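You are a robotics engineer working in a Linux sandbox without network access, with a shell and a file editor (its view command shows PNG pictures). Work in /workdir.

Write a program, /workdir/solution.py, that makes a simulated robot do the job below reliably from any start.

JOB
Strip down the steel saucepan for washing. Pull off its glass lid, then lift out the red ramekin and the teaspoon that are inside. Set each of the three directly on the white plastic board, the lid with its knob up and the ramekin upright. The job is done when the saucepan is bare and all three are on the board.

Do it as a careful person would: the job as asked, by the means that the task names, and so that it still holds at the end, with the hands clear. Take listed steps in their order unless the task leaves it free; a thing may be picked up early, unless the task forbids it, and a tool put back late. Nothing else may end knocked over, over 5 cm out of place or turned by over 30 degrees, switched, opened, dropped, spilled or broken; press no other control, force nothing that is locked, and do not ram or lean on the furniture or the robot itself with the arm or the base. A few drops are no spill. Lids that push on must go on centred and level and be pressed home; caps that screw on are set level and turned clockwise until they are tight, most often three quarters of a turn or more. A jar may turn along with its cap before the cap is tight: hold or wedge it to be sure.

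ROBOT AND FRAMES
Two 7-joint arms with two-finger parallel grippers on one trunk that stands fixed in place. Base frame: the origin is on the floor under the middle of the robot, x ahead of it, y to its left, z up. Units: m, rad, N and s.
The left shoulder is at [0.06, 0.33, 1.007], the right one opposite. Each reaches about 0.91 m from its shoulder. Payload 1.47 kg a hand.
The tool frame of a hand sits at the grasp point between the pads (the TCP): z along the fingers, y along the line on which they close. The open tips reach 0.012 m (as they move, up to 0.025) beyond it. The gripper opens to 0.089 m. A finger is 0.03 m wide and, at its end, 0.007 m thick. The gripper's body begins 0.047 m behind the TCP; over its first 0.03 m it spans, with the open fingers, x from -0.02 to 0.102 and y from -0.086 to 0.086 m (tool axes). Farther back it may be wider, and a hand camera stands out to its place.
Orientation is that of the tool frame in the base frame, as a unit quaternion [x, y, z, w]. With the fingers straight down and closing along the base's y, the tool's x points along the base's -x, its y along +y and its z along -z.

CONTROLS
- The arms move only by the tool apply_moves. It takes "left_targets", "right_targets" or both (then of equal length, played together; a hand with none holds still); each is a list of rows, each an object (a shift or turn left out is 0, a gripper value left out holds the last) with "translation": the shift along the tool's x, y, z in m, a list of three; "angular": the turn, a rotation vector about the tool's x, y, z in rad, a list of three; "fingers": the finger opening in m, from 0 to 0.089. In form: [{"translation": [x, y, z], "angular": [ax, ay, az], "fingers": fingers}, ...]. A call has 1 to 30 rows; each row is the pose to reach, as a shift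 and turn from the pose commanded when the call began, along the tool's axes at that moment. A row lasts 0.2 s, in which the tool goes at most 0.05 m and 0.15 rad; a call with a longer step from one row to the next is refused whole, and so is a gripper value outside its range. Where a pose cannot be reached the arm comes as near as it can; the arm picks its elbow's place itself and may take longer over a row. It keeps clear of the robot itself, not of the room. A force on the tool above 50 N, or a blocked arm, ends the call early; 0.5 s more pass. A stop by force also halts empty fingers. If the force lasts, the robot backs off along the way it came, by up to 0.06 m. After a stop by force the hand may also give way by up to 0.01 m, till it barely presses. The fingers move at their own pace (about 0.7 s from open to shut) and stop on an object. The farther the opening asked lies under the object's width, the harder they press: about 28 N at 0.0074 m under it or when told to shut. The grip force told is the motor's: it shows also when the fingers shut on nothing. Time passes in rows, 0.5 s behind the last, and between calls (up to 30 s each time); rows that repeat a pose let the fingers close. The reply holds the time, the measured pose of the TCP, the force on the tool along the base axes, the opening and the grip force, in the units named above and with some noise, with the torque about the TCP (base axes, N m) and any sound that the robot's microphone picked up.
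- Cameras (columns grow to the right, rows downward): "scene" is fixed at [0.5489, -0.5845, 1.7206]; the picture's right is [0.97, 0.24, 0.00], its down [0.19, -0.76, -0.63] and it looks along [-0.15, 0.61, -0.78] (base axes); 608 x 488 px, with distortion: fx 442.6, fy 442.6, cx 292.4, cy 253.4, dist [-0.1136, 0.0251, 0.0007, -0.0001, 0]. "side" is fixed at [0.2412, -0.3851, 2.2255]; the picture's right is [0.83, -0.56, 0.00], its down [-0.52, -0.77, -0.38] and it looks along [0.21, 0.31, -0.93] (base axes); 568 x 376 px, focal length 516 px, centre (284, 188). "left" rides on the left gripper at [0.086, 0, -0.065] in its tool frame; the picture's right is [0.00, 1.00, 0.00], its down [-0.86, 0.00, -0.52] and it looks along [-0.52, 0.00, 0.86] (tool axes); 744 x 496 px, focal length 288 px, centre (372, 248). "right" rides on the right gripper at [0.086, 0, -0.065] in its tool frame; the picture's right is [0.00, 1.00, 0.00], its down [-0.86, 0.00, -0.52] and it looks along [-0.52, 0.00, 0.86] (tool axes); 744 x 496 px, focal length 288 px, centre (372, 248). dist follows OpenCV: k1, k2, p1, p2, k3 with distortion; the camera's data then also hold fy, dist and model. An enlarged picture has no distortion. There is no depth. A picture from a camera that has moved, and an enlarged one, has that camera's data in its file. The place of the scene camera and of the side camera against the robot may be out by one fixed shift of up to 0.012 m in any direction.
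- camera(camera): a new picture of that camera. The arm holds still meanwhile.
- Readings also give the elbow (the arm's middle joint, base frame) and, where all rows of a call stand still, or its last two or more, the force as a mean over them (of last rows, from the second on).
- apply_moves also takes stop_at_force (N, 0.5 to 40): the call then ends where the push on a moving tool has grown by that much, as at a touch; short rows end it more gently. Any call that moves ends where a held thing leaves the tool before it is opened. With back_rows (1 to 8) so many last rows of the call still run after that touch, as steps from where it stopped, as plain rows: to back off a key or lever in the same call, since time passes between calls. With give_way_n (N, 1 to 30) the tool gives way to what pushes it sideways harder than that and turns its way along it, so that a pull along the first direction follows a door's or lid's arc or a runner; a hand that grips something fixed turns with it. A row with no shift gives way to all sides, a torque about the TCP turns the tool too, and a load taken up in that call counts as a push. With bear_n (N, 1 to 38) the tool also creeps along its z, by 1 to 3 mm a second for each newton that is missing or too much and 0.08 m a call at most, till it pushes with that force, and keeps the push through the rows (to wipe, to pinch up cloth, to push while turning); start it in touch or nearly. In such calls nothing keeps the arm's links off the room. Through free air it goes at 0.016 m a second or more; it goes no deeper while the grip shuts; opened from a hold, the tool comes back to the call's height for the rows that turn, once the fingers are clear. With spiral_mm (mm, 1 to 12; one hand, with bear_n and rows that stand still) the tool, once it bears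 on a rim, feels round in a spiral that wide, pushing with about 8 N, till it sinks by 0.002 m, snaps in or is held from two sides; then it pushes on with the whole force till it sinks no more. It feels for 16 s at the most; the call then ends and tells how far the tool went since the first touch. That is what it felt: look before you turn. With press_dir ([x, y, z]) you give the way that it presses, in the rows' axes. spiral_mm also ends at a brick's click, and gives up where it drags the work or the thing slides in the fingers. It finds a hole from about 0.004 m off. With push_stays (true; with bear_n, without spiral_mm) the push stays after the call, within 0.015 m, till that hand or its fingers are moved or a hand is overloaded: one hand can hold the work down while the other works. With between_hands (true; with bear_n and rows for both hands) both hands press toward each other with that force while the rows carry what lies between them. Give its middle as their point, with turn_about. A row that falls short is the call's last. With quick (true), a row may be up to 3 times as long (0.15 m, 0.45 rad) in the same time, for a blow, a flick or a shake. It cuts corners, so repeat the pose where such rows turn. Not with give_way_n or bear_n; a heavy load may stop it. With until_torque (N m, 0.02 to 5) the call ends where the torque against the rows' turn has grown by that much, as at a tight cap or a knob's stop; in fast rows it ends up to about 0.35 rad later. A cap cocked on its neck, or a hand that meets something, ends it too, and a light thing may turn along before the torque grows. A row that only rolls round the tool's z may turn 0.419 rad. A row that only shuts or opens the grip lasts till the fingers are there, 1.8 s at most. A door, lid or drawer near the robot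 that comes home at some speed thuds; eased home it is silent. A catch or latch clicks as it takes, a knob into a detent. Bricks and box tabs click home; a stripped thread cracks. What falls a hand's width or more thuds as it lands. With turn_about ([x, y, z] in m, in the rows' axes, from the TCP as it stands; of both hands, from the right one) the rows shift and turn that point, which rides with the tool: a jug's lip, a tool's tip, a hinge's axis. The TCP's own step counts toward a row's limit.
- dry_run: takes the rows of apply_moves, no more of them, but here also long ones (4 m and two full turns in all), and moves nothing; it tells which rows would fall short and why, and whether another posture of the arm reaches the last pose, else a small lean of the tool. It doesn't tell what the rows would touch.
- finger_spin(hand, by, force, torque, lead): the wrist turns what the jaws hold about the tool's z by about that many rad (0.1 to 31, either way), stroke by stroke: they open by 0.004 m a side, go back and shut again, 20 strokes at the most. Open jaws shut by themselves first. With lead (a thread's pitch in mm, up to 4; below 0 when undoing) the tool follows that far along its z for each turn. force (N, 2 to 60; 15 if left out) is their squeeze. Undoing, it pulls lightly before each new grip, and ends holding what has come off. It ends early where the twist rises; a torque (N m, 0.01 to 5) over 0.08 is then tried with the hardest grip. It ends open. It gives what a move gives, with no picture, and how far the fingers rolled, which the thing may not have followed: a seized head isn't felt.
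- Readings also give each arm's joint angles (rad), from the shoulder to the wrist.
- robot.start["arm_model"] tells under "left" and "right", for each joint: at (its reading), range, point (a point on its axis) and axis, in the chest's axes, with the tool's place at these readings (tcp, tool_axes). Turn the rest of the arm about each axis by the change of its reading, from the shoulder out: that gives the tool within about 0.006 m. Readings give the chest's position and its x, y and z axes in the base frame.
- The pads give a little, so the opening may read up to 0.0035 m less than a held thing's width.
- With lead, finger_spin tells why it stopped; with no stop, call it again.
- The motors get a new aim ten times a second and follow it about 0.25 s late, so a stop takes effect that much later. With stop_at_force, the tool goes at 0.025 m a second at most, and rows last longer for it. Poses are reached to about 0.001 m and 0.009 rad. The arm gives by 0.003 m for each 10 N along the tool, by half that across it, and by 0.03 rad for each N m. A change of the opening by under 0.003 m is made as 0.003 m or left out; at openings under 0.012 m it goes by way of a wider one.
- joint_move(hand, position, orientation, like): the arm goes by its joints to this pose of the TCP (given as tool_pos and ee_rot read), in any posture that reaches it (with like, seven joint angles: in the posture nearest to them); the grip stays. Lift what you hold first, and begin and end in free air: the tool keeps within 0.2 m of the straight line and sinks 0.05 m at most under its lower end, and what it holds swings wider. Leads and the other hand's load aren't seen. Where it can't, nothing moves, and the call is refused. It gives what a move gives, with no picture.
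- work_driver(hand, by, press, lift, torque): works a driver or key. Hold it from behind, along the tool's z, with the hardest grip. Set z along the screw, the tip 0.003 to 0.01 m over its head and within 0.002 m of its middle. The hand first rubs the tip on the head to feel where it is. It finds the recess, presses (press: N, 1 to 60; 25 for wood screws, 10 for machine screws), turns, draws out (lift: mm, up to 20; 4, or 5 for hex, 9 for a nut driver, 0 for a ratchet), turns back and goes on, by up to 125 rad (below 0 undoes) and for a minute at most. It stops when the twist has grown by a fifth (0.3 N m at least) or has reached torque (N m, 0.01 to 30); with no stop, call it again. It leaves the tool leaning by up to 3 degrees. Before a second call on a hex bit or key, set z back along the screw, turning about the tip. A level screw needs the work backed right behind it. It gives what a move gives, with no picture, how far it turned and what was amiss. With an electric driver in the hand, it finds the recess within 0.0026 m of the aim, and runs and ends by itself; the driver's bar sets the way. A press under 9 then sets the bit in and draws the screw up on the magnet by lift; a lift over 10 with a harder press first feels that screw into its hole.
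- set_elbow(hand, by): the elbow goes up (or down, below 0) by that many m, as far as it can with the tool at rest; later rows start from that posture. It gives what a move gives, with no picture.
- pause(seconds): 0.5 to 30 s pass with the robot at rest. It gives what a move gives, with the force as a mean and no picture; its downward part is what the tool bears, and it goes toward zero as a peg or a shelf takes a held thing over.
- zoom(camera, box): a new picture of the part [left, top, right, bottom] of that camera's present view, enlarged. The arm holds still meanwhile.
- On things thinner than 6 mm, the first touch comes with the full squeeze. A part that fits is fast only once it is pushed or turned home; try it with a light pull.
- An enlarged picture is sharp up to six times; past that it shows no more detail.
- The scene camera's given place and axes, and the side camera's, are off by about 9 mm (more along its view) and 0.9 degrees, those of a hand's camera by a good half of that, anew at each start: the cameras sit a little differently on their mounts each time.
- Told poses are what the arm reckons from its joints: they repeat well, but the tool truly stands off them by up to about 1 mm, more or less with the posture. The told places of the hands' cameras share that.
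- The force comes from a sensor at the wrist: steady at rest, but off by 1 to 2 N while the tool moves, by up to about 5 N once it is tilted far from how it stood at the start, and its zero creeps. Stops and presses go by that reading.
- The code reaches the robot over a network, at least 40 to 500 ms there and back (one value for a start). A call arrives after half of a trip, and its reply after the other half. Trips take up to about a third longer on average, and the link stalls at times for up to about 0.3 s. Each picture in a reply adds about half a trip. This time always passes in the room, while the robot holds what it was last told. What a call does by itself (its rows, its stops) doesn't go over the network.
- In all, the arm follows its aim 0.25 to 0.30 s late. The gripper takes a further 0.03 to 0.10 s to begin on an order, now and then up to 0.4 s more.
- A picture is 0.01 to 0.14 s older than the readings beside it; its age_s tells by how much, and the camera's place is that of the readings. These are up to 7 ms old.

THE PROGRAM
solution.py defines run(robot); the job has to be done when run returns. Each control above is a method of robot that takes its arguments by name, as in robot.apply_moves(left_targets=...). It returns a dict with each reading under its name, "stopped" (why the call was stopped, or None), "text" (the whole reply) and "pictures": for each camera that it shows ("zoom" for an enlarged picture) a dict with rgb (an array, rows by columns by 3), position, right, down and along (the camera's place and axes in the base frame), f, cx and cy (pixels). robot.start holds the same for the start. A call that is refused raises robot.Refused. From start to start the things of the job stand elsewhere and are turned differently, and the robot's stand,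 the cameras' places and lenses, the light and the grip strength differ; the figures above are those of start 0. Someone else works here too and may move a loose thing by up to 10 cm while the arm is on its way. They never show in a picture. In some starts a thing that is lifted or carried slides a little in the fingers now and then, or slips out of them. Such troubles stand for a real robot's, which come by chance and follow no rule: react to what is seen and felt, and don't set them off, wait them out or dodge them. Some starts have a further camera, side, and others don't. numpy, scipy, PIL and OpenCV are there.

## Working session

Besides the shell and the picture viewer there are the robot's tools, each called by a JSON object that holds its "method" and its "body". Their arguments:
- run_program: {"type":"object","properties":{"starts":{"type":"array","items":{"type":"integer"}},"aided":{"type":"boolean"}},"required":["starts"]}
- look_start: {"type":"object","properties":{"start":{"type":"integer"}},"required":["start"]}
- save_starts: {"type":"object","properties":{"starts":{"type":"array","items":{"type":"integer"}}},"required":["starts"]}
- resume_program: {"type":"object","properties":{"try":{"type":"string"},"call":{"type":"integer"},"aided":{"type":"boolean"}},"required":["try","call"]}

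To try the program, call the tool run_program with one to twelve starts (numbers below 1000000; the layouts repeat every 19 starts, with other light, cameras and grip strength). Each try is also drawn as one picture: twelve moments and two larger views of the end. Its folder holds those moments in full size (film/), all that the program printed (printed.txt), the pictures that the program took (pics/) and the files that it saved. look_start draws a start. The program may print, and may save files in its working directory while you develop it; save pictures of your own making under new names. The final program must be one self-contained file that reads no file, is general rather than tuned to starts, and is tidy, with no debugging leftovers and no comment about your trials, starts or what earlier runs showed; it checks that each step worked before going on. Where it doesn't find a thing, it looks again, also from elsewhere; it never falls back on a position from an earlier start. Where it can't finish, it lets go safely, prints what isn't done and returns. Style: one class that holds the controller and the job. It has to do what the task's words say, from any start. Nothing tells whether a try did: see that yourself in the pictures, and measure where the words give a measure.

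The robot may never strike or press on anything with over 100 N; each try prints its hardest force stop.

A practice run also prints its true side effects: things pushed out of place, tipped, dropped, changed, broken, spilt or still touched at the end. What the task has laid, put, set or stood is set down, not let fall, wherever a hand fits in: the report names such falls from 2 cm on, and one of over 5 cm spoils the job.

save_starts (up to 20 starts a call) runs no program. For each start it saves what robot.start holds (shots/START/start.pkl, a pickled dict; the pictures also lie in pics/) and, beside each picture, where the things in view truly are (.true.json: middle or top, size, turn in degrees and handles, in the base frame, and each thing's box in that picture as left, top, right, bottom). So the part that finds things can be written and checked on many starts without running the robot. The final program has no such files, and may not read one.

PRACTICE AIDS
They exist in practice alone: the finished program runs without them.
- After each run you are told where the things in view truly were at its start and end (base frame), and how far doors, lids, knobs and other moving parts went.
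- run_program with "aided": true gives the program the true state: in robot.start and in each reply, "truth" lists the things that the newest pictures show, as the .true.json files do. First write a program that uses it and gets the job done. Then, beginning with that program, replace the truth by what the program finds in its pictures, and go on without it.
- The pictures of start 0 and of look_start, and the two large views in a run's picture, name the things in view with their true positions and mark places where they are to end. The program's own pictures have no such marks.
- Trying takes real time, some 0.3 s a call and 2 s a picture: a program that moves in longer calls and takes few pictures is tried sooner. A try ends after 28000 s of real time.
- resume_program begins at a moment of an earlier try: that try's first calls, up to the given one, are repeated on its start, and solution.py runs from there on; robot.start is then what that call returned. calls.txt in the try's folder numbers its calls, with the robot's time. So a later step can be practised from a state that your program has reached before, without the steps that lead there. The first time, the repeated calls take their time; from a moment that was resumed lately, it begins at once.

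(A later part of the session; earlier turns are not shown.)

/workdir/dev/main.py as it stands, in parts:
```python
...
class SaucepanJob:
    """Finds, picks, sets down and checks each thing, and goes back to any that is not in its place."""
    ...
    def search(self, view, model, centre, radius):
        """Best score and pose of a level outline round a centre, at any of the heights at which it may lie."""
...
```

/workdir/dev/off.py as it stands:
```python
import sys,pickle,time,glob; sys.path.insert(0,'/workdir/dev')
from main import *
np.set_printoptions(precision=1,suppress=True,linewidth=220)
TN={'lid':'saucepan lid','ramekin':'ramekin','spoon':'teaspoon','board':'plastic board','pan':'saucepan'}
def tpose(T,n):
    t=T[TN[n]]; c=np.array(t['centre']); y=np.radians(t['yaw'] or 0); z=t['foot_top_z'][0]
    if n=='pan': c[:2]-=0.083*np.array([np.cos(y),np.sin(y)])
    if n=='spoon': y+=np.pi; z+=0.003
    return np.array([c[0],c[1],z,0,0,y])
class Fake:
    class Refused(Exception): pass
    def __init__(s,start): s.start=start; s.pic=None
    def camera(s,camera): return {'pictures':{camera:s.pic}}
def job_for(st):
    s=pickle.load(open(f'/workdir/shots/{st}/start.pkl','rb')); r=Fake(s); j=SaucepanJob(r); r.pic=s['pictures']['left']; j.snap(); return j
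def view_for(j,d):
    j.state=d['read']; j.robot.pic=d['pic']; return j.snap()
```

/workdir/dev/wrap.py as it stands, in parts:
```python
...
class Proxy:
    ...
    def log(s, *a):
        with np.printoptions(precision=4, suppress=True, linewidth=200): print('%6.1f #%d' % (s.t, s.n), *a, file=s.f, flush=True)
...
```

{"method": "run_program", "body": {"starts": [2,3,15,8,7,9,10,11,12,14], "aided": true}}

```text
start 2: the program ran to its end; ended at 221 s after 113 calls; force stops 0; side effects: none; picture: runs/009_start2/film.png
truly, at the start (base frame, m): saucepan lid middle [0.563, 0.3, 1.015], turned -90.0 degrees; plastic board middle [0.464, -0.247, 0.905], turned -85.0 degrees; ramekin middle [0.588, 0.3, 0.928], turned -90.0 degrees; teaspoon middle [0.533, 0.298, 0.912], turned -89.0 degrees; saucepan middle [0.563, 0.217, 0.949], turned -90.0 degrees; wire clamp bow middle [0.792, -0.017, 1.021], slid to 0.0015 (shut 0.0, open 0.009); heap of mustard middle [0.745, -0.107, 0.927]
truly, at the end (base frame, m): saucepan lid middle [0.449, -0.294, 0.94], turned -107.0 degrees; plastic board middle [0.464, -0.247, 0.905], turned -85.0 degrees; ramekin middle [0.39, -0.149, 0.934], turned -80.0 degrees; teaspoon middle [0.535, 0.298, 0.912], turned -83.0 degrees; saucepan middle [0.563, 0.217, 0.949], turned -90.0 degrees
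truly, parts that move: wire clamp bow slides from 0 (shut) to 9 (open) mm: 1.5 at the start, 1.5 to 1.5 on the way, 1.5 at the end; cutlery drawer slides from 0 (shut) to 340 (open) mm: 0 at the start, 0 to 0 on the way, 0 at the end; wooden jar lid turns from 0 (shut) to 125 (open) degrees: -0 at the start, -0 to -0 on the way, -0 at the end; utensil drawer slides from 0 (shut) to 340 (open) mm: 0 at the start, 0 to 0 on the way, 0 at the end; wire clamp lever turns from 0 (shut) to 155 (open) degrees: -0 at the start, -0 to -0 on the way, -0 at the end; wire clamp loop turns from 0 (shut) to 235 (open) degrees: -0.3 at the start, -0.3 to -0.3 on the way, -0.3 at the end; hob power key slides from 0 (shut) to 2 (open) mm: -0 at the start, -0 to -0 on the way, -0 at the end
Cannot go on: the board offers no place for the spoon.
Not done, not seen on the board: spoon.
t 220.8 ['set_down failed spoon', 'set_down failed spoon', 'set_down failed spoon', 'set_down failed spoon', 'set_down failed spoon']

start 3: the program ran to its end; ended at 169 s after 94 calls; force stops 0; side effects: none; picture: runs/009_start3/film.png
truly, at the start (base frame, m): saucepan lid middle [0.563, 0.25, 1.015], turned -90.0 degrees; plastic board middle [0.487, -0.183, 0.906], turned 175.0 degrees; ramekin middle [0.588, 0.25, 0.928], turned -90.0 degrees; teaspoon middle [0.533, 0.248, 0.912], turned -89.0 degrees; saucepan middle [0.563, 0.167, 0.949], turned -90.0 degrees
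truly, at the end (base frame, m): saucepan lid middle [0.535, -0.175, 0.941], turned -92.0 degrees; plastic board middle [0.487, -0.183, 0.906], turned 175.0 degrees; ramekin middle [0.395, -0.11, 0.934], turned -51.0 degrees; teaspoon middle [0.409, -0.254, 0.918], turned 161.0 degrees; wire clamp bow middle [0.792, -0.067, 1.021], slid to 0.0015 (shut 0.0, open 0.009); wooden jar lid middle [0.8, -0.1, 1.021], turned to -0.0 degrees (shut 0.0, open 125.0); heap of mustard middle [0.745, -0.156, 0.927]; wire clamp loop middle [0.792, -0.068, 1.005], turned to -0.5 degrees (shut 0.0, open 235.0); little mustard dish middle [0.745, -0.157, 0.918], turned -94.0 degrees; wire clamp lever middle [0.791, -0.063, 0.982], turned to -0.0 degrees (shut 0.0, open 155.0); clip-top mustard jar middle [0.8, -0.099, 0.957], turned -76.0 degrees; utensil drawer middle [0.556, -0.2, 0.768], slid to 0.0 (shut 0.0, open 0.34); frankfurter sausage middle [0.8, -0.203, 0.927]; saucepan middle [0.563, 0.167, 0.949], turned -90.0 degrees; hot dog bun middle [0.806, -0.21, 0.931]
truly, parts that move: cutlery drawer slides from 0 (shut) to 340 (open) mm: 0 at the start, 0 to 0 on the way, 0 at the end; wire clamp bow slides from 0 (shut) to 9 (open) mm: 1.5 at the start, 1.5 to 1.5 on the way, 1.5 at the end; wooden jar lid turns from 0 (shut) to 125 (open) degrees: -0 at the start, -0 to -0 on the way, -0 at the end; wire clamp lever turns from 0 (shut) to 155 (open) degrees: -0 at the start, -0 to -0 on the way, -0 at the end; utensil drawer slides from 0 (shut) to 340 (open) mm: 0 at the start, 0 to 0 on the way, 0 at the end; wire clamp loop turns from 0 (shut) to 235 (open) degrees: -0.5 at the start, -0.5 to -0.5 on the way, -0.5 at the end
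Done: the saucepan is bare, and lid, ramekin and teaspoon are on the board.
t 168.8 ['pick failed spoon']

start 15: the program ran to its end; ended at 266 s after 129 calls; force stops 0; side effects: teaspoon was dropped, not set down; teaspoon was let fall 6 cm into its place; picture: runs/009_start15/film.png
truly, at the start (base frame, m): saucepan lid middle [0.613, 0.2, 1.015], turned -90.0 degrees; plastic board middle [0.508, -0.334, 0.905], turned -99.0 degrees; ramekin middle [0.638, 0.2, 0.928], turned -90.0 degrees; saucepan middle [0.613, 0.117, 0.949], turned -90.0 degrees
truly, at the end (base frame, m): saucepan lid middle [0.487, -0.35, 0.94], turned -138.0 degrees; plastic board middle [0.508, -0.334, 0.905], turned -99.0 degrees; ramekin middle [0.449, -0.209, 0.934], turned -97.0 degrees; teaspoon middle [0.61, 0.194, 0.912], turned -108.0 degrees; saucepan middle [0.612, 0.116, 0.949], turned -90.0 degrees; wire clamp lever middle [0.841, -0.113, 0.982], turned to -0.0 degrees (shut 0.0, open 155.0); wooden jar lid middle [0.85, -0.15, 1.021], turned to -0.0 degrees (shut 0.0, open 125.0)
truly, parts that move: cutlery drawer slides from 0 (shut) to 340 (open) mm: 0 at the start, 0 to 0 on the way, 0 at the end; utensil drawer slides from 0 (shut) to 340 (open) mm: 0 at the start, 0 to 0 on the way, 0 at the end; wooden jar lid turns from 0 (shut) to 125 (open) degrees: -0 at the start, -0 to -0 on the way, -0 at the end; wire clamp bow slides from 0 (shut) to 9 (open) mm: 1.5 at the start, 1.5 to 1.5 on the way, 1.5 at the end; wire clamp lever turns from 0 (shut) to 155 (open) degrees: -0 at the start, -0 to -0 on the way, -0 at the end; hob power key slides from 0 (shut) to 2 (open) mm: -0 at the start, -0 to -0 on the way, -0 at the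 end
Cannot go on: the board offers no place for the spoon.
Not done, not seen on the board: spoon.
t 266.4 ['pick failed spoon', 'arm switch', 'set_down failed spoon', 'set_down failed spoon', 'set_down failed spoon', 'set_down failed spoon', 'set_down failed spoon']

start 8: the program ran to its end; ended at 220 s after 111 calls; force stops 0; side effects: none; picture: runs/009_start8/film.png
truly, at the start (base frame, m): saucepan lid middle [0.612, 0.25, 1.015], turned -90.0 degrees; plastic board middle [0.551, -0.162, 0.906], turned -178.0 degrees; ramekin middle [0.637, 0.25, 0.928], turned -90.0 degrees; teaspoon middle [0.583, 0.248, 0.912], turned -89.0 degrees
truly, at the end (base frame, m): saucepan lid middle [0.594, -0.178, 0.941], turned -144.0 degrees; plastic board middle [0.551, -0.162, 0.906], turned -178.0 degrees; ramekin middle [0.447, -0.228, 0.934], turned -73.0 degrees; teaspoon middle [0.566, 0.093, 0.907], turned 92.0 degrees; saucepan middle [0.613, 0.167, 0.949], turned -90.0 degrees; cutlery drawer middle [0.606, 0.377, 0.768], slid to 0.0 (shut 0.0, open 0.34); wire clamp bow middle [0.842, -0.067, 1.021], slid to 0.0015 (shut 0.0, open 0.009); wire clamp lever middle [0.841, -0.063, 0.982], turned to -0.0 degrees (shut 0.0, open 155.0); wooden jar lid middle [0.85, -0.1, 1.021], turned to -0.0 degrees (shut 0.0, open 125.0)
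truly, parts that move: cutlery drawer slides from 0 (shut) to 340 (open) mm: 0 at the start, 0 to 0 on the way, 0 at the end; wire clamp bow slides from 0 (shut) to 9 (open) mm: 1.5 at the start, 1.5 to 1.5 on the way, 1.5 at the end; wooden jar lid turns from 0 (shut) to 125 (open) degrees: -0 at the start, -0 to -0 on the way, -0 at the end; wire clamp lever turns from 0 (shut) to 155 (open) degrees: -0 at the start, -0 to -0 on the way, -0 at the end; utensil drawer slides from 0 (shut) to 340 (open) mm: 0 at the start, 0 to 0 on the way, 0 at the end; wire clamp loop turns from 0 (shut) to 235 (open) degrees: -0.5 at the start, -0.5 to -0.5 on the way, -0.5 at the end
Cannot go on: the board offers no place for the spoon.
Not done, not seen on the board: spoon.
t 219.9 ['set_down failed spoon', 'set_down failed spoon', 'set_down failed spoon', 'set_down failed spoon', 'set_down failed spoon']

start 7: the program ran to its end; ended at 137 s after 81 calls; force stops 0; side effects: none; picture: runs/009_start7/film.png
truly, at the start (base frame, m): saucepan lid middle [0.563, 0.25, 1.015], turned -90.0 degrees; plastic board middle [0.485, -0.177, 0.906], turned -175.0 degrees; ramekin middle [0.588, 0.25, 0.928], turned -90.0 degrees; teaspoon middle [0.533, 0.248, 0.912], turned -89.0 degrees; saucepan middle [0.563, 0.167, 0.949], turned -90.0 degrees; wire clamp bow middle [0.792, -0.067, 1.021], slid to 0.0015 (shut 0.0, open 0.009)
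truly, at the end (base frame, m): saucepan lid middle [0.525, -0.154, 0.941], turned -88.0 degrees; plastic board middle [0.485, -0.178, 0.906], turned -175.0 degrees; ramekin middle [0.373, -0.118, 0.934], turned -71.0 degrees; teaspoon middle [0.415, -0.24, 0.918], turned 150.0 degrees; wire clamp bow middle [0.792, -0.067, 1.021], slid to 0.0015 (shut 0.0, open 0.009); wooden jar lid middle [0.8, -0.1, 1.021], turned to -0.0 degrees (shut 0.0, open 125.0); heap of mustard middle [0.745, -0.157, 0.927]; wire clamp loop middle [0.792, -0.068, 1.005], turned to -0.5 degrees (shut 0.0, open 235.0); little mustard dish middle [0.744, -0.157, 0.918], turned -95.0 degrees; wire clamp lever middle [0.791, -0.063, 0.982], turned to -0.0 degrees (shut 0.0, open 155.0); clip-top mustard jar middle [0.8, -0.099, 0.957], turned -76.0 degrees; saucepan middle [0.562, 0.168, 0.949], turned -90.0 degrees; frankfurter sausage middle [0.8, -0.203, 0.927]; hot dog bun middle [0.806, -0.21, 0.931]
truly, parts that move: wire clamp bow slides from 0 (shut) to 9 (open) mm: 1.5 at the start, 1.5 to 1.5 on the way, 1.5 at the end; cutlery drawer slides from 0 (shut) to 340 (open) mm: 0 at the start, 0 to 0 on the way, 0 at the end; wooden jar lid turns from 0 (shut) to 125 (open) degrees: -0 at the start, -0 to -0 on the way, -0 at the end; wire clamp lever turns from 0 (shut) to 155 (open) degrees: -0 at the start, -0 to -0 on the way, -0 at the end; utensil drawer slides from 0 (shut) to 340 (open) mm: 0 at the start, 0 to 0 on the way, 0 at the end; wire clamp loop turns from 0 (shut) to 235 (open) degrees: -0.5 at the start, -0.5 to -0.5 on the way, -0.5 at the end
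Done: the saucepan is bare, and lid, ramekin and teaspoon are on the board.
t 137.3 []

start 9: the program ran to its end; ended at 173 s after 101 calls; force stops 0; side effects: teaspoon tipped; teaspoon was let fall 4 cm into its place; picture: runs/009_start9/film.png
truly, at the start (base frame, m): saucepan lid middle [0.563, 0.3, 1.015], turned -90.0 degrees; plastic board middle [0.499, -0.137, 0.906], turned 179.0 degrees; ramekin middle [0.588, 0.3, 0.928], turned -90.0 degrees; teaspoon middle [0.533, 0.298, 0.912], turned -89.0 degrees; saucepan middle [0.563, 0.217, 0.949], turned -90.0 degrees
truly, at the end (base frame, m): saucepan lid middle [0.544, -0.128, 0.941], turned -143.0 degrees; plastic board middle [0.499, -0.137, 0.906], turned 179.0 degrees; ramekin middle [0.398, -0.076, 0.934], turned -102.0 degrees; teaspoon middle [0.419, -0.203, 0.919], turned 147.0 degrees; utensil drawer middle [0.556, -0.15, 0.768], slid to 0.0 (shut 0.0, open 0.34); heap of mustard middle [0.745, -0.106, 0.927]; little mustard dish middle [0.745, -0.107, 0.918], turned -94.0 degrees
truly, parts that move: cutlery drawer slides from 0 (shut) to 340 (open) mm: 0 at the start, 0 to 0 on the way, 0 at the end; wooden jar lid turns from 0 (shut) to 125 (open) degrees: -0 at the start, -0 to -0 on the way, -0 at the end; utensil drawer slides from 0 (shut) to 340 (open) mm: 0 at the start, 0 to 0 on the way, 0 at the end; wire clamp bow slides from 0 (shut) to 9 (open) mm: 1.5 at the start, 1.5 to 1.5 on the way, 1.5 at the end; wire clamp loop turns from 0 (shut) to 235 (open) degrees: -0.5 at the start, -0.5 to -0.5 on the way, -0.5 at the end; wire clamp lever turns from 0 (shut) to 155 (open) degrees: -0 at the start, -0 to -0 on the way, -0 at the end;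 hob power key slides from 0 (shut) to 2 (open) mm: -0 at the start, -0 to -0 on the way, -0 at the end
Done: the saucepan is bare, and lid, ramekin and teaspoon are on the board.
t 173.0 ['pick failed spoon', 'set_down failed spoon', 'set_down failed spoon', 'stop:d pose is now the measured one']

start 10: the program ran to its end; ended at 141 s after 81 calls; force stops 0; side effects: none; picture: runs/009_start10/film.png
truly, at the start (base frame, m): saucepan lid middle [0.513, 0.3, 1.015], turned -90.0 degrees; plastic board middle [0.435, -0.177, 0.906], turned 4.0 degrees; ramekin middle [0.538, 0.3, 0.928], turned -90.0 degrees; teaspoon middle [0.483, 0.298, 0.912], turned -89.0 degrees; saucepan middle [0.513, 0.217, 0.949], turned -90.0 degrees
truly, at the end (base frame, m): saucepan lid middle [0.479, -0.163, 0.941], turned -137.0 degrees; plastic board middle [0.435, -0.178, 0.906], turned 4.0 degrees; ramekin middle [0.331, -0.121, 0.934], turned -73.0 degrees; teaspoon middle [0.365, -0.24, 0.918], turned 147.0 degrees; heap of mustard middle [0.695, -0.106, 0.927]; wooden jar lid middle [0.75, -0.05, 1.021], turned to -0.0 degrees (shut 0.0, open 125.0); little mustard dish middle [0.695, -0.107, 0.918], turned -93.0 degrees; wire clamp loop middle [0.742, -0.018, 1.005], turned to -0.5 degrees (shut 0.0, open 235.0); wire clamp lever middle [0.741, -0.013, 0.982], turned to -0.0 degrees (shut 0.0, open 155.0); clip-top mustard jar middle [0.75, -0.049, 0.957], turned -76.0 degrees; frankfurter sausage middle [0.75, -0.153, 0.927]; hot dog bun middle [0.756, -0.16, 0.931]
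truly, parts that move: cutlery drawer slides from 0 (shut) to 340 (open) mm: 0 at the start, 0 to 0 on the way, 0 at the end; wooden jar lid turns from 0 (shut) to 125 (open) degrees: -0 at the start, -0 to -0 on the way, -0 at the end; wire clamp lever turns from 0 (shut) to 155 (open) degrees: -0 at the start, -0 to -0 on the way, -0 at the end; wire clamp bow slides from 0 (shut) to 9 (open) mm: 1.5 at the start, 1.5 to 1.5 on the way, 1.5 at the end; wire clamp loop turns from 0 (shut) to 235 (open) degrees: -0.5 at the start, -0.5 to -0.5 on the way, -0.5 at the end; hob power key slides from 0 (shut) to 2 (open) mm: -0 at the start, -0 to -0 on the way, -0 at the end
Done: the saucepan is bare, and lid, ramekin and teaspoon are on the board.
t 140.4 []

start 11: the program ran to its end; ended at 212 s after 112 calls; force stops 0; side effects: none; picture: runs/009_start11/film.png
truly, at the start (base frame, m): saucepan lid middle [0.563, 0.3, 1.015], turned -90.0 degrees; plastic board middle [0.486, -0.164, 0.906], turned 172.0 degrees; ramekin middle [0.588, 0.3, 0.928], turned -90.0 degrees; teaspoon middle [0.533, 0.298, 0.912], turned -89.0 degrees
truly, at the end (base frame, m): saucepan lid middle [0.531, -0.161, 0.941], turned -122.0 degrees; plastic board middle [0.486, -0.165, 0.906], turned 172.0 degrees; ramekin middle [0.381, -0.212, 0.934], turned -58.0 degrees; teaspoon middle [0.536, 0.297, 0.912], turned -84.0 degrees; saucepan middle [0.563, 0.217, 0.949], turned -90.0 degrees
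truly, parts that move: cutlery drawer slides from 0 (shut) to 340 (open) mm: 0 at the start, 0 to 0 on the way, 0 at the end; wire clamp bow slides from 0 (shut) to 9 (open) mm: 1.5 at the start, 1.5 to 1.5 on the way, 1.5 at the end; wooden jar lid turns from 0 (shut) to 125 (open) degrees: -0 at the start, -0 to -0 on the way, -0 at the end; wire clamp lever turns from 0 (shut) to 155 (open) degrees: -0 at the start, -0 to -0 on the way, -0 at the end; utensil drawer slides from 0 (shut) to 340 (open) mm: 0 at the start, 0 to 0 on the way, 0 at the end; wire clamp loop turns from 0 (shut) to 235 (open) degrees: -0.5 at the start, -0.7 to -0.5 on the way, -0.7 at the end
Cannot go on: the board offers no place for the spoon.
Not done, not seen on the board: spoon.
t 211.9 ['set_down failed spoon', 'set_down failed spoon', 'set_down failed spoon', 'set_down failed spoon', 'set_down failed spoon']

start 12: the program ran to its end; ended at 281 s after 126 calls; force stops 0; side effects: none; picture: runs/009_start12/film.png
truly, at the start (base frame, m): saucepan lid middle [0.512, 0.25, 1.015], turned -90.0 degrees; plastic board middle [0.432, -0.261, 0.905], turned -92.0 degrees; ramekin middle [0.537, 0.25, 0.928], turned -90.0 degrees; teaspoon middle [0.483, 0.248, 0.912], turned -89.0 degrees; saucepan middle [0.512, 0.167, 0.949], turned -90.0 degrees
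truly, at the end (base frame, m): saucepan lid middle [0.441, -0.303, 0.94], turned -138.0 degrees; plastic board middle [0.432, -0.261, 0.905], turned -92.0 degrees; ramekin middle [0.501, -0.158, 0.934], turned -130.0 degrees; teaspoon middle [0.517, 0.249, 0.912], turned -75.0 degrees; saucepan middle [0.512, 0.167, 0.949], turned -90.0 degrees
truly, parts that move: cutlery drawer slides from 0 (shut) to 340 (open) mm: 0 at the start, 0 to 0 on the way, 0 at the end; wooden jar lid turns from 0 (shut) to 125 (open) degrees: -0 at the start, -0 to -0 on the way, -0 at the end; utensil drawer slides from 0 (shut) to 340 (open) mm: 0 at the start, 0 to 0 on the way, 0 at the end; wire clamp lever turns from 0 (shut) to 155 (open) degrees: -0 at the start, -0 to -0 on the way, -0 at the end; hob power key slides from 0 (shut) to 2 (open) mm: -0 at the start, -0 to -0 on the way, -0 at the end
Cannot go on: the board offers no place for the spoon.
Not done, not seen on the board: spoon.
t 280.7 ['pick failed spoon', 'set_down failed spoon', 'set_down failed spoon', 'set_down failed spoon', 'set_down failed spoon', 'set_down failed spoon']

start 14: the program ran to its end; ended at 572 s after 348 calls; force stops 0; side effects: none; picture: runs/009_start14/film.png
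truly, at the start (base frame, m): saucepan lid middle [0.562, 0.25, 1.015], turned -90.0 degrees; plastic board middle [0.488, -0.161, 0.906], turned 1.0 degrees; ramekin middle [0.587, 0.25, 0.928], turned -90.0 degrees; teaspoon middle [0.533, 0.248, 0.912], turned -89.0 degrees; saucepan middle [0.562, 0.167, 0.949], turned -90.0 degrees
truly, at the end (base frame, m): saucepan lid middle [0.478, -0.091, 0.941], turned -148.0 degrees; plastic board middle [0.484, -0.156, 0.906], turned 3.0 degrees; ramekin middle [0.588, 0.25, 0.928], turned -90.0 degrees; teaspoon middle [0.534, 0.248, 0.912], turned -89.0 degrees; heap of mustard middle [0.747, -0.145, 0.927]; wire clamp bow middle [0.792, -0.067, 1.021], slid to 0.0015 (shut 0.0, open 0.009); little mustard dish middle [0.746, -0.145, 0.918], turned 144.0 degrees; wooden jar lid middle [0.8, -0.1, 1.021], turned to -0.0 degrees (shut 0.0, open 125.0); wire clamp loop middle [0.792, -0.068, 1.005], turned to -0.5 degrees (shut 0.0, open 235.0); wire clamp lever middle [0.791, -0.063, 0.982], turned to -0.0 degrees (shut 0.0, open 155.0); clip-top mustard jar middle [0.8, -0.099, 0.957], turned -76.0 degrees; saucepan middle [0.562, 0.167, 0.949], turned -90.0 degrees
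truly, parts that move: cutlery drawer slides from 0 (shut) to 340 (open) mm: 0 at the start, 0 to 0 on the way, 0 at the end; wooden jar lid turns from 0 (shut) to 125 (open) degrees: -0 at the start, -0 to -0 on the way, -0 at the end; wire clamp lever turns from 0 (shut) to 155 (open) degrees: -0 at the start, -0 to -0 on the way, -0 at the end; utensil drawer slides from 0 (shut) to 340 (open) mm: 0 at the start, 0 to 0 on the way, 0 at the end; wire clamp bow slides from 0 (shut) to 9 (open) mm: 1.5 at the start, 1.5 to 1.5 on the way, 1.5 at the end; wire clamp loop turns from 0 (shut) to 235 (open) degrees: -0.5 at the start, -0.5 to -0.5 on the way, -0.5 at the end; hob power key slides from 0 (shut) to 2 (open) mm: -0 at the start, -0 to -0 on the way, -0 at the end
Not done, not seen on the board: lid, ramekin, spoon.
t 571.9 ['set_down failed lid', 'set_down failed lid', 'set_down failed lid', 'set_down failed lid', 'stop:d pose is now the measured one', 'arm switch', 'stop:d pose is now the measured one', 'pick failed lid', 'set_down failed lid', 'pick failed lid', 'pick failed lid', 'pick failed lid', 'set_down failed lid', 'pick failed lid', 'stop:d pose is now the measured one', 'pick failed lid', 'pick failed lid']
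```

```bash
cd /workdir && for s in 2 8 11 12 15; do echo "== $s"; grep -B3 -m2 "set_down spoon False" runs/009_start$s/log.txt | grep -v "hold\|^--\|set_down spoon F" | cut -c1-150; done; echo == 14; grep -v "detect.*True\|apply\|joint\|grasp\|spot" runs/009_start14/log.txt | sed -n 6,40p | cut -c1-150;  echo == 9; grep -A400 "look_spoon" runs/009_start9/log.txt | grep -v "detect.*True\|hold\|follow pan" | cut -c1-170 | sed -n 18,62p
```

```text
== 2
 139.7 #73 snap 19 set_down_spoon_late cal 0.94
 139.7 #73 follow board False match 0.00 [ 0.4639 -0.2449  0.9     0.      0.      1.6453] err 
 150.7 #80 snap 22 set_down_spoon_late cal 0.94
 150.7 #80 follow board False match 0.00 [ 0.4628 -0.2434  0.9     0.      0.      1.6448] err 
== 8
 139.0 #72 snap 19 set_down_spoon_late cal 0.97
 139.0 #72 follow board False match 0.00 [ 0.5516 -0.1625  0.9     0.      0.      0.0056] err 
 151.7 #79 snap 22 set_down_spoon_late cal 0.97
 151.7 #79 follow board False match 0.00 [ 0.5516 -0.162   0.9     0.      0.      0.0112] err 
== 11
 129.4 #72 snap 19 set_down_spoon_late cal 0.99
 129.4 #72 follow board False match 0.00 [ 0.4853 -0.1649  0.9     0.      0.      2.9965] err 
 141.0 #79 snap 22 set_down_spoon_late cal 0.99
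 141.0 #79 follow board False match 0.00 [ 0.4852 -0.165   0.9     0.      0.      2.995 ] err 
== 12
 187.5 #86 snap 23 set_down_spoon_late cal 0.99
 187.5 #86 follow board False match 0.00 [ 0.4309 -0.2583  0.9     0.      0.      1.5264] err 
 200.5 #93 snap 26 set_down_spoon_late cal 0.99
 200.5 #93 follow board False match 0.00 [ 0.4312 -0.2577  0.9     0.      0.      1.5244] err 
== 15
 173.3 #89 snap 24 set_down_spoon_late cal 0.90
 173.3 #89 follow board False match 0.43 [ 0.5092 -0.3337  0.9     0.      0.      1.4149] err 
 187.9 #96 snap 27 set_down_spoon_late cal 0.90
 187.9 #96 follow board False match 0.36 [ 0.5098 -0.3337  0.9     0.      0.      1.4155] err 
== 14
  14.6 #9 follow pan True match 0.46 [0.5602 0.2511 0.9    0.     0.     4.7259] err [-2  1  0]
  14.6 #9 follow lid True match 0.78 [0.562  0.2492 0.9852 0.     0.     0.    ] err [ 0 -1 -1]
  17.6 #11 snap 4 approach_lid cal 0.99
  17.6 #11 follow lid True match 0.94 [0.5623 0.2492 0.9852 0.     0.     0.    ] err [ 0 -1 -1]
  23.0 #15 snap 5 approach_lid_late cal 0.99
  23.0 #15 follow lid True match 0.94 [0.5623 0.2491 0.9848 0.     0.     0.    ] err [ 0 -1 -1]
  33.3 #20 snap 6 set_down_lid cal 0.99
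  33.3 #20 hold lid match 0.37 shift [0. 0. 0.] tilt 0.2 true 12 [ 2. -5.]
  33.3 #20 follow board True match 0.96 [ 0.489  -0.1635  0.9     0.      0.      0.0184] err [ 1 -2  0]
  37.7 #22 snap 7 set_down_lid_late cal 0.99
  37.7 #22 hold lid match 0.37 shift [0. 0. 0.] tilt 0.3 true 11 [ 3. -6.]
  37.7 #22 follow board True match 0.84 [ 0.4894 -0.163   0.9     0.      0.      0.0227] err [ 1 -2  0]
  44.2 #25 set_down lid False [ 0.5286 -0.1459  0.9334 -0.005  -0.0009  0.2545]
  44.2 #25 EVENT set_down failed lid
  49.8 #28 snap 8 look_board cal 0.99
  49.8 #28 follow board True match 0.90 [ 0.4864 -0.1632  0.9     0.      0.      0.0133] err [-2 -2  0]
  53.8 #30 snap 9 set_down_lid cal 0.99
  53.8 #30 hold lid match 0.36 shift [0. 0. 0.] tilt 0.3 true 13 [-6.  1.]
  53.8 #30 follow board True match 0.86 [ 0.4869 -0.1607  0.9     0.      0.      0.0129] err [-1  0  0]
  58.0 #32 snap 10 set_down_lid_late cal 0.99
  58.0 #32 hold lid match 0.59 shift [0. 0. 0.] tilt 0.1 true 13 [-6.  1.]
  58.0 #32 follow board True match 0.82 [ 0.4875 -0.1604  0.9     0.      0.      0.0143] err [0 1 0]
  63.4 #35 set_down lid False [ 0.4342 -0.1988  0.935  -0.0006  0.0016 -1.8612]
  63.4 #35 EVENT set_down failed lid
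  68.7 #38 snap 11 look_board cal 0.99
  68.7 #38 follow board True match 0.87 [ 0.4863 -0.1623  0.9     0.      0.      0.0162] err [-2 -1  0]
  71.8 #40 snap 12 set_down_lid cal 0.99
  71.8 #40 hold lid match 0.33 shift [0. 0. 0.] tilt 0.3 true 19 [  8. -10.]
  71.8 #40 follow board True match 0.97 [ 0.4887 -0.1629  0.9     0.      0.      0.015 ] err [ 1 -2  0]
  76.1 #42 snap 13 set_down_lid_late cal 0.99
  76.1 #42 hold lid match 0.33 shift [0. 0. 0.] tilt 0.3 true 20 [  8. -10.]
  76.1 #42 follow board True match 0.96 [ 0.4887 -0.1622  0.9     0.      0.      0.0112] err [ 1 -1  0]
  79.0 #44 set_down lid False [ 0.4037 -0.1118  0.945   0.0008  0.0037 -0.0637]
  79.0 #44 EVENT set_down failed lid
  83.0 #47 snap 14 look_board cal 0.99
== 9
 115.3 #67    apply l 3 [0.4507, -0.0907, 1.1701] F [1.4, 0.6, -0.4] w 0.0887 q [0.8, -0.1, 0.0, 1.7, 0.0, 0.9, -0.0]  
 115.3 #68 snap 18 look_board cal 1.00
 115.3 #68 follow board True match 0.99 [ 0.4984 -0.1411  0.9     0.      0.     -0.0112] err [-1 -4  0]
 115.3 #68 follow lid True match 0.90 [ 0.5427 -0.1311  0.9094  0.      0.      0.    ] err [-1 -3 -2]
 115.3 #68 follow ramekin True match 0.97 [ 0.397  -0.0794  0.9087  0.      0.      0.    ] err [-1 -3 -2]
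 118.1 #69    joint l 0 [0.4626, 0.2995, 1.1196] F [1.1, 0.7, -0.5] w 0.0887 q [0.1, -0.7, 0.0, 2.4, -0.0, 0.9, 0.0]  
 118.1 #70 snap 19 look_spoon cal 1.00
 118.1 #70 follow spoon True match 0.83 [0.5596 0.3017 0.905  0.     0.     1.7462] err [ 2 -3  1]
 118.1 #70 grasp spoon left [100.  21.  -1.] [0.0159 0.0004 0.0304] reach 0.050 clear 0.014
 118.1 #70 spot spoon left reach 0.062 [ 0.404  -0.223   0.9115  0.      0.     -0.1519] on board [-0.0935 -0.0829] 0.2s
 118.1 #70 grasp spoon left [100.  21.  -1.] [0.0162 0.0004 0.0305] reach 0.050 clear 0.015
 124.9 #71    apply l 19 [0.5562, 0.3181, 1.0597] F [-0.1, -0.5, 0.5] w 0.0887 q [-0.3, 0.2, 0.6, 1.6, -0.4, 1.5, 2.0]  
 124.9 #72 snap 20 approach_spoon cal 1.00
 124.9 #72 follow spoon True match 0.69 [0.5583 0.306  0.905  0.     0.     1.7489] err [0 1 1]
 127.0 #73    apply l 1 [0.5547, 0.3219, 1.0597] F [-0.3, -0.3, 0.4] w 0.0215 q [-0.3, 0.2, 0.6, 1.6, -0.4, 1.5, 2.0]  
 128.2 #74    apply l 3 [0.5547, 0.3219, 1.0596] F [-0.2, -0.1, 0.4] w 0.0215 q [-0.3, 0.2, 0.6, 1.6, -0.4, 1.5, 2.0]  
 132.9 #75    apply l 20 [0.5548, 0.3219, 0.9608] F [-0.5, 0.0, 0.8] w 0.0215 q [-0.3, 0.2, 0.5, 1.9, -0.5, 1.3, 2.1]  
 132.9 #76 snap 21 approach_spoon_late cal 1.00
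 132.9 #76 follow spoon True match 0.51 [0.5583 0.3061 0.905  0.     0.     1.7545] err [0 1 1]
 133.8 #77    apply l 1 [0.5548, 0.3219, 0.961] F [-0.3, -0.1, 0.9] w 0.0215 q [-0.3, 0.2, 0.5, 1.9, -0.5, 1.3, 2.1]  
 137.6 #78    apply l 19 [0.5555, 0.3215, 0.9331] F [-0.8, -0.2, 1.6] w 0.0215 q [-0.3, 0.2, 0.5, 1.9, -0.5, 1.2, 2.2] row 16 (left hand): the force on the tool changed 
 138.7 #79    apply l 5 [0.5554, 0.3215, 0.9331] F [-0.7, -0.2, 1.5] w 0.022 q [-0.3, 0.2, 0.5, 1.9, -0.5, 1.2, 2.2] row 3 (left hand): the force on the tool changed  
 140.1 #80    apply l 3 [0.5554, 0.3214, 0.9331] F [-0.4, -0.3, 0.5] w 0.0073 q [-0.3, 0.2, 0.5, 1.9, -0.5, 1.2, 2.2]  
 142.0 #81    apply l 6 [0.5545, 0.3218, 1.0472] F [-0.7, 0.0, -0.1] w 0.0073 q [-0.3, 0.1, 0.5, 1.7, -0.4, 1.5, 2.0]  
 142.0 #81 spot spoon left reach 0.059 [ 0.4057 -0.2241  0.9115  0.      0.     -0.1383] on board [-0.0918 -0.084 ] 0.1s
 147.3 #82    apply l 23 [0.4241, -0.2269, 1.0456] F [0.8, 0.2, -0.5] w 0.0073 q [0.5, 0.7, 0.9, 1.2, -0.9, 1.4, 1.3]  
 147.3 #83 snap 22 set_down_spoon cal 1.00
 147.3 #83 follow board True match 0.56 [ 0.5021 -0.1377  0.9     0.      0.     -0.0121] err [ 3 -1  0]
 151.1 #84    apply l 15 [0.42, -0.2262, 0.9752] F [0.7, 0.7, -0.6] w 0.0073 q [0.5, 0.7, 0.9, 1.4, -0.9, 1.2, 1.3]  
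 151.1 #85 snap 23 set_down_spoon_late cal 1.00
 151.1 #85 follow board False match 0.00 [ 0.5021 -0.1377  0.9     0.      0.     -0.0121] err 
 151.1 #85 set_down spoon False [ 0.4045 -0.2243  0.9471 -0.0041  0.0002 -0.136 ]
 151.1 #85 EVENT set_down failed spoon
 152.6 #86    apply l 4 [0.4205, -0.226, 1.0466] F [1.1, 0.3, -1.0] w 0.0073 q [0.5, 0.6, 0.9, 1.2, -0.8, 1.4, 1.3]  
 155.2 #87    apply l 9 [0.4421, -0.0753, 1.1798] F [0.7, 0.5, -0.7] w 0.0073 q [-0.6, 0.3, 1.6, 1.5, -0.3, 1.3, 0.2]  
 155.2 #88 snap 24 look_board cal 1.00
 155.2 #88 follow board True match 0.98 [ 0.499  -0.1414  0.9     0.      0.     -0.012 ] err [ 0 -4  0]
 155.2 #88 spot spoon left reach 0.059 [ 0.4064 -0.2237  0.9115  0.      0.     -0.1495] on board [-0.0916 -0.0835] 0.1s
 158.3 #89    apply l 9 [0.4219, -0.2259, 1.0469] F [1.0, 0.5, -0.3] w 0.0073 q [0.5, 0.6, 0.9, 1.2, -0.8, 1.4, 1.2]  
 158.3 #90 snap 25 set_down_spoon cal 1.00
 158.3 #90 follow board True match 0.56 [ 0.5016 -0.1379  0.9     0.      0.     -0.0131] err [ 3 -1  0]
 162.1 #91    apply l 15 [0.4226, -0.226, 0.9746] F [0.3, 1.1, -0.1] w 0.0027 q [0.5, 0.7, 0.9, 1.4, -0.9, 1.2, 1.3]  
 162.1 #92 snap 26 set_down_spoon_late cal 1.00
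 162.1 #92 follow board False match 0.00 [ 0.5016 -0.1379  0.9     0.      0.     -0.0131] err 
 162.1 #92 set_down spoon False [ 0.4072 -0.2239  0.9465 -0.0038 -0.0019 -0.1481]
```

```bash
cd /workdir && cat >> dev/off.py <<'E'
def load(f):
    d=pickle.load(open(f,'rb')); d['pic']['rgb']=cv2.imdecode(d['pic']['rgb'],-1)
    r=Fake(None); j=SaucepanJob(r); j.arm=d['arm']; j.mounts[j.arm]=d['mount']; j.mounts[j.arm].match=1; j.poses=dict(d['poses']); j.hints={k:p[:2] for k,p in j.poses.items()}; j.held=d['held']; j.done=d['done']
    return j,view_for(j,d),d
def sheet(ims,cols,w,out='/tmp/s.png'):
    ims=[cv2.resize(i,(w,int(w*i.shape[0]/i.shape[1])),interpolation=cv2.INTER_AREA) for i in ims]
    while len(ims)%cols: ims.append(ims[0]*0)
    cv2.imwrite(out,np.vstack([np.hstack(ims[k:k+cols]) for k in range(0,len(ims),cols)]))
E
python3 - <<'E'
exec(open('/workdir/dev/off.py').read())
import re
for f in sorted(glob.glob('runs/00[89]_start*/log.txt')):
    out=[];on=False
    for l in open(f):
        if 'grasp spoon' in l: g=re.search(r'(\[.*?\]) (\[.*?\])',l); 
        if 'approach_spoon_late' in l: on=True; out.append('| '+re.sub(' +',' ',g.group(1))+g.group(2)[1:7])
        m=re.search(r' w ([\d.]+) ',l)
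        if on and m and float(m.group(1))<0.016:
            w='%.1f'%(1000*float(m.group(1)))
            if w!=out[-1] and not (out[-1][0].isdigit() and abs(float(out[-1])-float(w))<0.6): out.append(w)
        m=re.search(r'hold spoon.*true (\d+)',l)
        if m and 't'+m.group(1) not in out[-2:]: out.append('t'+m.group(1))
        if 'pick failed spoon' in l: out.append('PF')
    print(f[5:16],' '.join(out))
for f in sorted(glob.glob('runs/00[89]_start*/log.txt')):
    print(f[5:16],[(m[0][0],m[1],m[2]) for m in re.findall(r'hold (lid|ramekin) match ([\d.]+).*true (\d+)',open(f).read())][:4])
fs=['runs/009_start14/06_set_down_lid.pkl','runs/009_start14/12_set_down_lid.pkl','runs/008_start1/06_set_down_lid.pkl','runs/009_start9/21_approach_spoon_late.pkl','runs/009_start9/23_set_down_spoon_late.pkl','runs/009_start9/26_set_down_spoon_late.pkl']
sheet([load(f)[2]['pic']['rgb'][140:,150:600,::-1] for f in fs],3,520)
E
grep -A12 "set_down failed spoon" runs/009_start15/log.txt | tail -9 | cut -c1-160; tail -9 runs/009_start15/log.txt | cut -c1-160
```

```text
008_start1/ | [96. 24. 15.] 0.019 6.8 t13 6.8
009_start10 | [92. 19. 14.] 0.016 6.8 t13 6.8
009_start11 | [92. 19. 14.] 0.016 6.9 t14 6.9 t13 6.9
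009_start12 | [95. 24. 15.] 0.019 PF | [103. 20. -2.]0.0207 7.3 t17 7.3 t18 7.3 t17 7.3
009_start14 
009_start15 | [92. 18. 13.] 0.019 PF | [100. 30. -13.]0.026  2.9 t76 2.9 t75 2.9 t76 2.9
009_start2/ | [92. 19. 14.] 0.016 6.8 t13 6.8
009_start3/ | [96. 20. 18.] 0.029 PF | [98. 20. 3.] 0.015 7.1 t12 7.1 t11 7.1
009_start7/ | [92. 21. 14.] 0.023 6.8 t3 6.8
009_start8/ | [92. 19. 14.] 0.016 6.8 t14 6.8 t13 6.8 6.1 t15 6.1 t16 6.1 t17 5.7 t18 5.3
009_start9/ | [95. 20. 18.] 0.029 PF | [100. 21. -1.]0.0162 7.3 t14 7.3 t17 2.7 t92 0.0
008_start1/ [('l', '0.51', '0'), ('l', '0.48', '5'), ('r', '0.97', '5'), ('r', '0.94', '1')]
009_start10 [('l', '0.37', '0'), ('l', '0.50', '0'), ('r', '0.92', '5'), ('r', '0.92', '1')]
009_start11 [('l', '0.51', '0'), ('l', '0.89', '0'), ('r', '0.95', '5'), ('r', '0.94', '1')]
009_start12 [('l', '0.48', '1'), ('l', '0.86', '0'), ('r', '0.93', '5'), ('r', '0.93', '3')]
009_start14 [('l', '0.37', '12'), ('l', '0.37', '11'), ('l', '0.36', '13'), ('l', '0.59', '13')]
009_start15 [('l', '0.58', '1'), ('l', '0.51', '0'), ('r', '0.92', '5'), ('r', '0.92', '2')]
009_start2/ [('l', '0.92', '0'), ('l', '0.47', '0'), ('r', '0.92', '5'), ('r', '0.94', '1')]
009_start3/ [('l', '0.39', '2'), ('l', '0.96', '2'), ('r', '0.93', '5'), ('r', '0.95', '1')]
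009_start7/ [('l', '0.31', '0'), ('l', '0.94', '0'), ('r', '0.90', '10'), ('r', '0.96', '1')]
009_start8/ [('l', '0.41', '0'), ('l', '0.92', '0'), ('r', '0.92', '6'), ('r', '0.92', '2')]
009_start9/ [('l', '0.94', '1'), ('l', '0.90', '1'), ('r', '0.95', '5'), ('r', '0.95', '1')]
 237.2 #120 follow board True match 0.95 [ 0.5086 -0.3332  0.9     0.      0.      1.4155] err [1 1 0]
 237.2 #120 detect board True score 0.81 [ 0.5093 -0.3338  0.9   ]
 238.6 #121    apply r 1 [0.436, -0.3479, 1.1725] F [0.7, 0.1, -0.5] w 0.0029 q [1.1, -0.9, -0.5, 2.2, -0.9, 1.5, 0.7]  
 244.3 #122    apply r 24 [0.591, 0.1854, 1.1725] F [0.3, -0.1, 0.2] w 0.0029 q [0.8, 0.9, -0.6, 0.4, 0.8, 1.5, -0.9]  
 251.1 #123    apply r 30 [0.5903, 0.1847, 1.0831] F [-0.3, 0.1, 0.2] w 0.0029 q [1.0, 0.6, -0.5, 1.1, 0.7, 1.0, -1.1]  
 257.8 #124    apply r 30 [0.5913, 0.185, 0.9927] F [0.7, 0.8, 1.3] w 0.0029 q [1.1, 0.7, -0.5, 1.3, 0.8, 0.8, -1.3]  
 259.8 #125    apply r 30 [0.5904, 0.1863, 0.9806] F [1.0, 2.0, 1.1] w 0.0029 q [1.1, 0.7, -0.5, 1.3, 0.8, 0.8, -1.3] row 7 (right hand): the force on the tool 
 261.1 #126    apply r 27 [0.5906, 0.186, 0.9801] F [1.8, 2.2, 1.0] w 0.0029 q [1.0, 0.7, -0.5, 1.3, 0.8, 0.8, -1.3] row 3 (right hand): the force on the tool c
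 262.7 #127    apply r 3 [0.5905, 0.1855, 0.9803] F [-0.1, -0.1, 0.1] w 0.0259 q [1.0, 0.7, -0.5, 1.3, 0.8, 0.8, -1.3]  
 238.6 #121    apply r 1 [0.436, -0.3479, 1.1725] F [0.7, 0.1, -0.5] w 0.0029 q [1.1, -0.9, -0.5, 2.2, -0.9, 1.5, 0.7]  
 244.3 #122    apply r 24 [0.591, 0.1854, 1.1725] F [0.3, -0.1, 0.2] w 0.0029 q [0.8, 0.9, -0.6, 0.4, 0.8, 1.5, -0.9]  
 251.1 #123    apply r 30 [0.5903, 0.1847, 1.0831] F [-0.3, 0.1, 0.2] w 0.0029 q [1.0, 0.6, -0.5, 1.1, 0.7, 1.0, -1.1]  
 257.8 #124    apply r 30 [0.5913, 0.185, 0.9927] F [0.7, 0.8, 1.3] w 0.0029 q [1.1, 0.7, -0.5, 1.3, 0.8, 0.8, -1.3]  
 259.8 #125    apply r 30 [0.5904, 0.1863, 0.9806] F [1.0, 2.0, 1.1] w 0.0029 q [1.1, 0.7, -0.5, 1.3, 0.8, 0.8, -1.3] row 7 (right hand): the force on the tool 
 261.1 #126    apply r 27 [0.5906, 0.186, 0.9801] F [1.8, 2.2, 1.0] w 0.0029 q [1.0, 0.7, -0.5, 1.3, 0.8, 0.8, -1.3] row 3 (right hand): the force on the tool c
 262.7 #127    apply r 3 [0.5905, 0.1855, 0.9803] F [-0.1, -0.1, 0.1] w 0.0259 q [1.0, 0.7, -0.5, 1.3, 0.8, 0.8, -1.3]  
 264.2 #128    apply r 4 [0.5908, 0.1851, 1.06] F [0.1, -0.1, 0.1] w 0.0259 q [1.0, 0.6, -0.5, 1.2, 0.7, 1.0, -1.2]  
 266.4 #129    apply r 3 [0.5484, 0.1445, 1.1297] F [0.1, 0.2, 0.1] w 0.0259 q [1.1, 0.4, -0.5, 1.3, 0.6, 1.0, -1.1]  
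```

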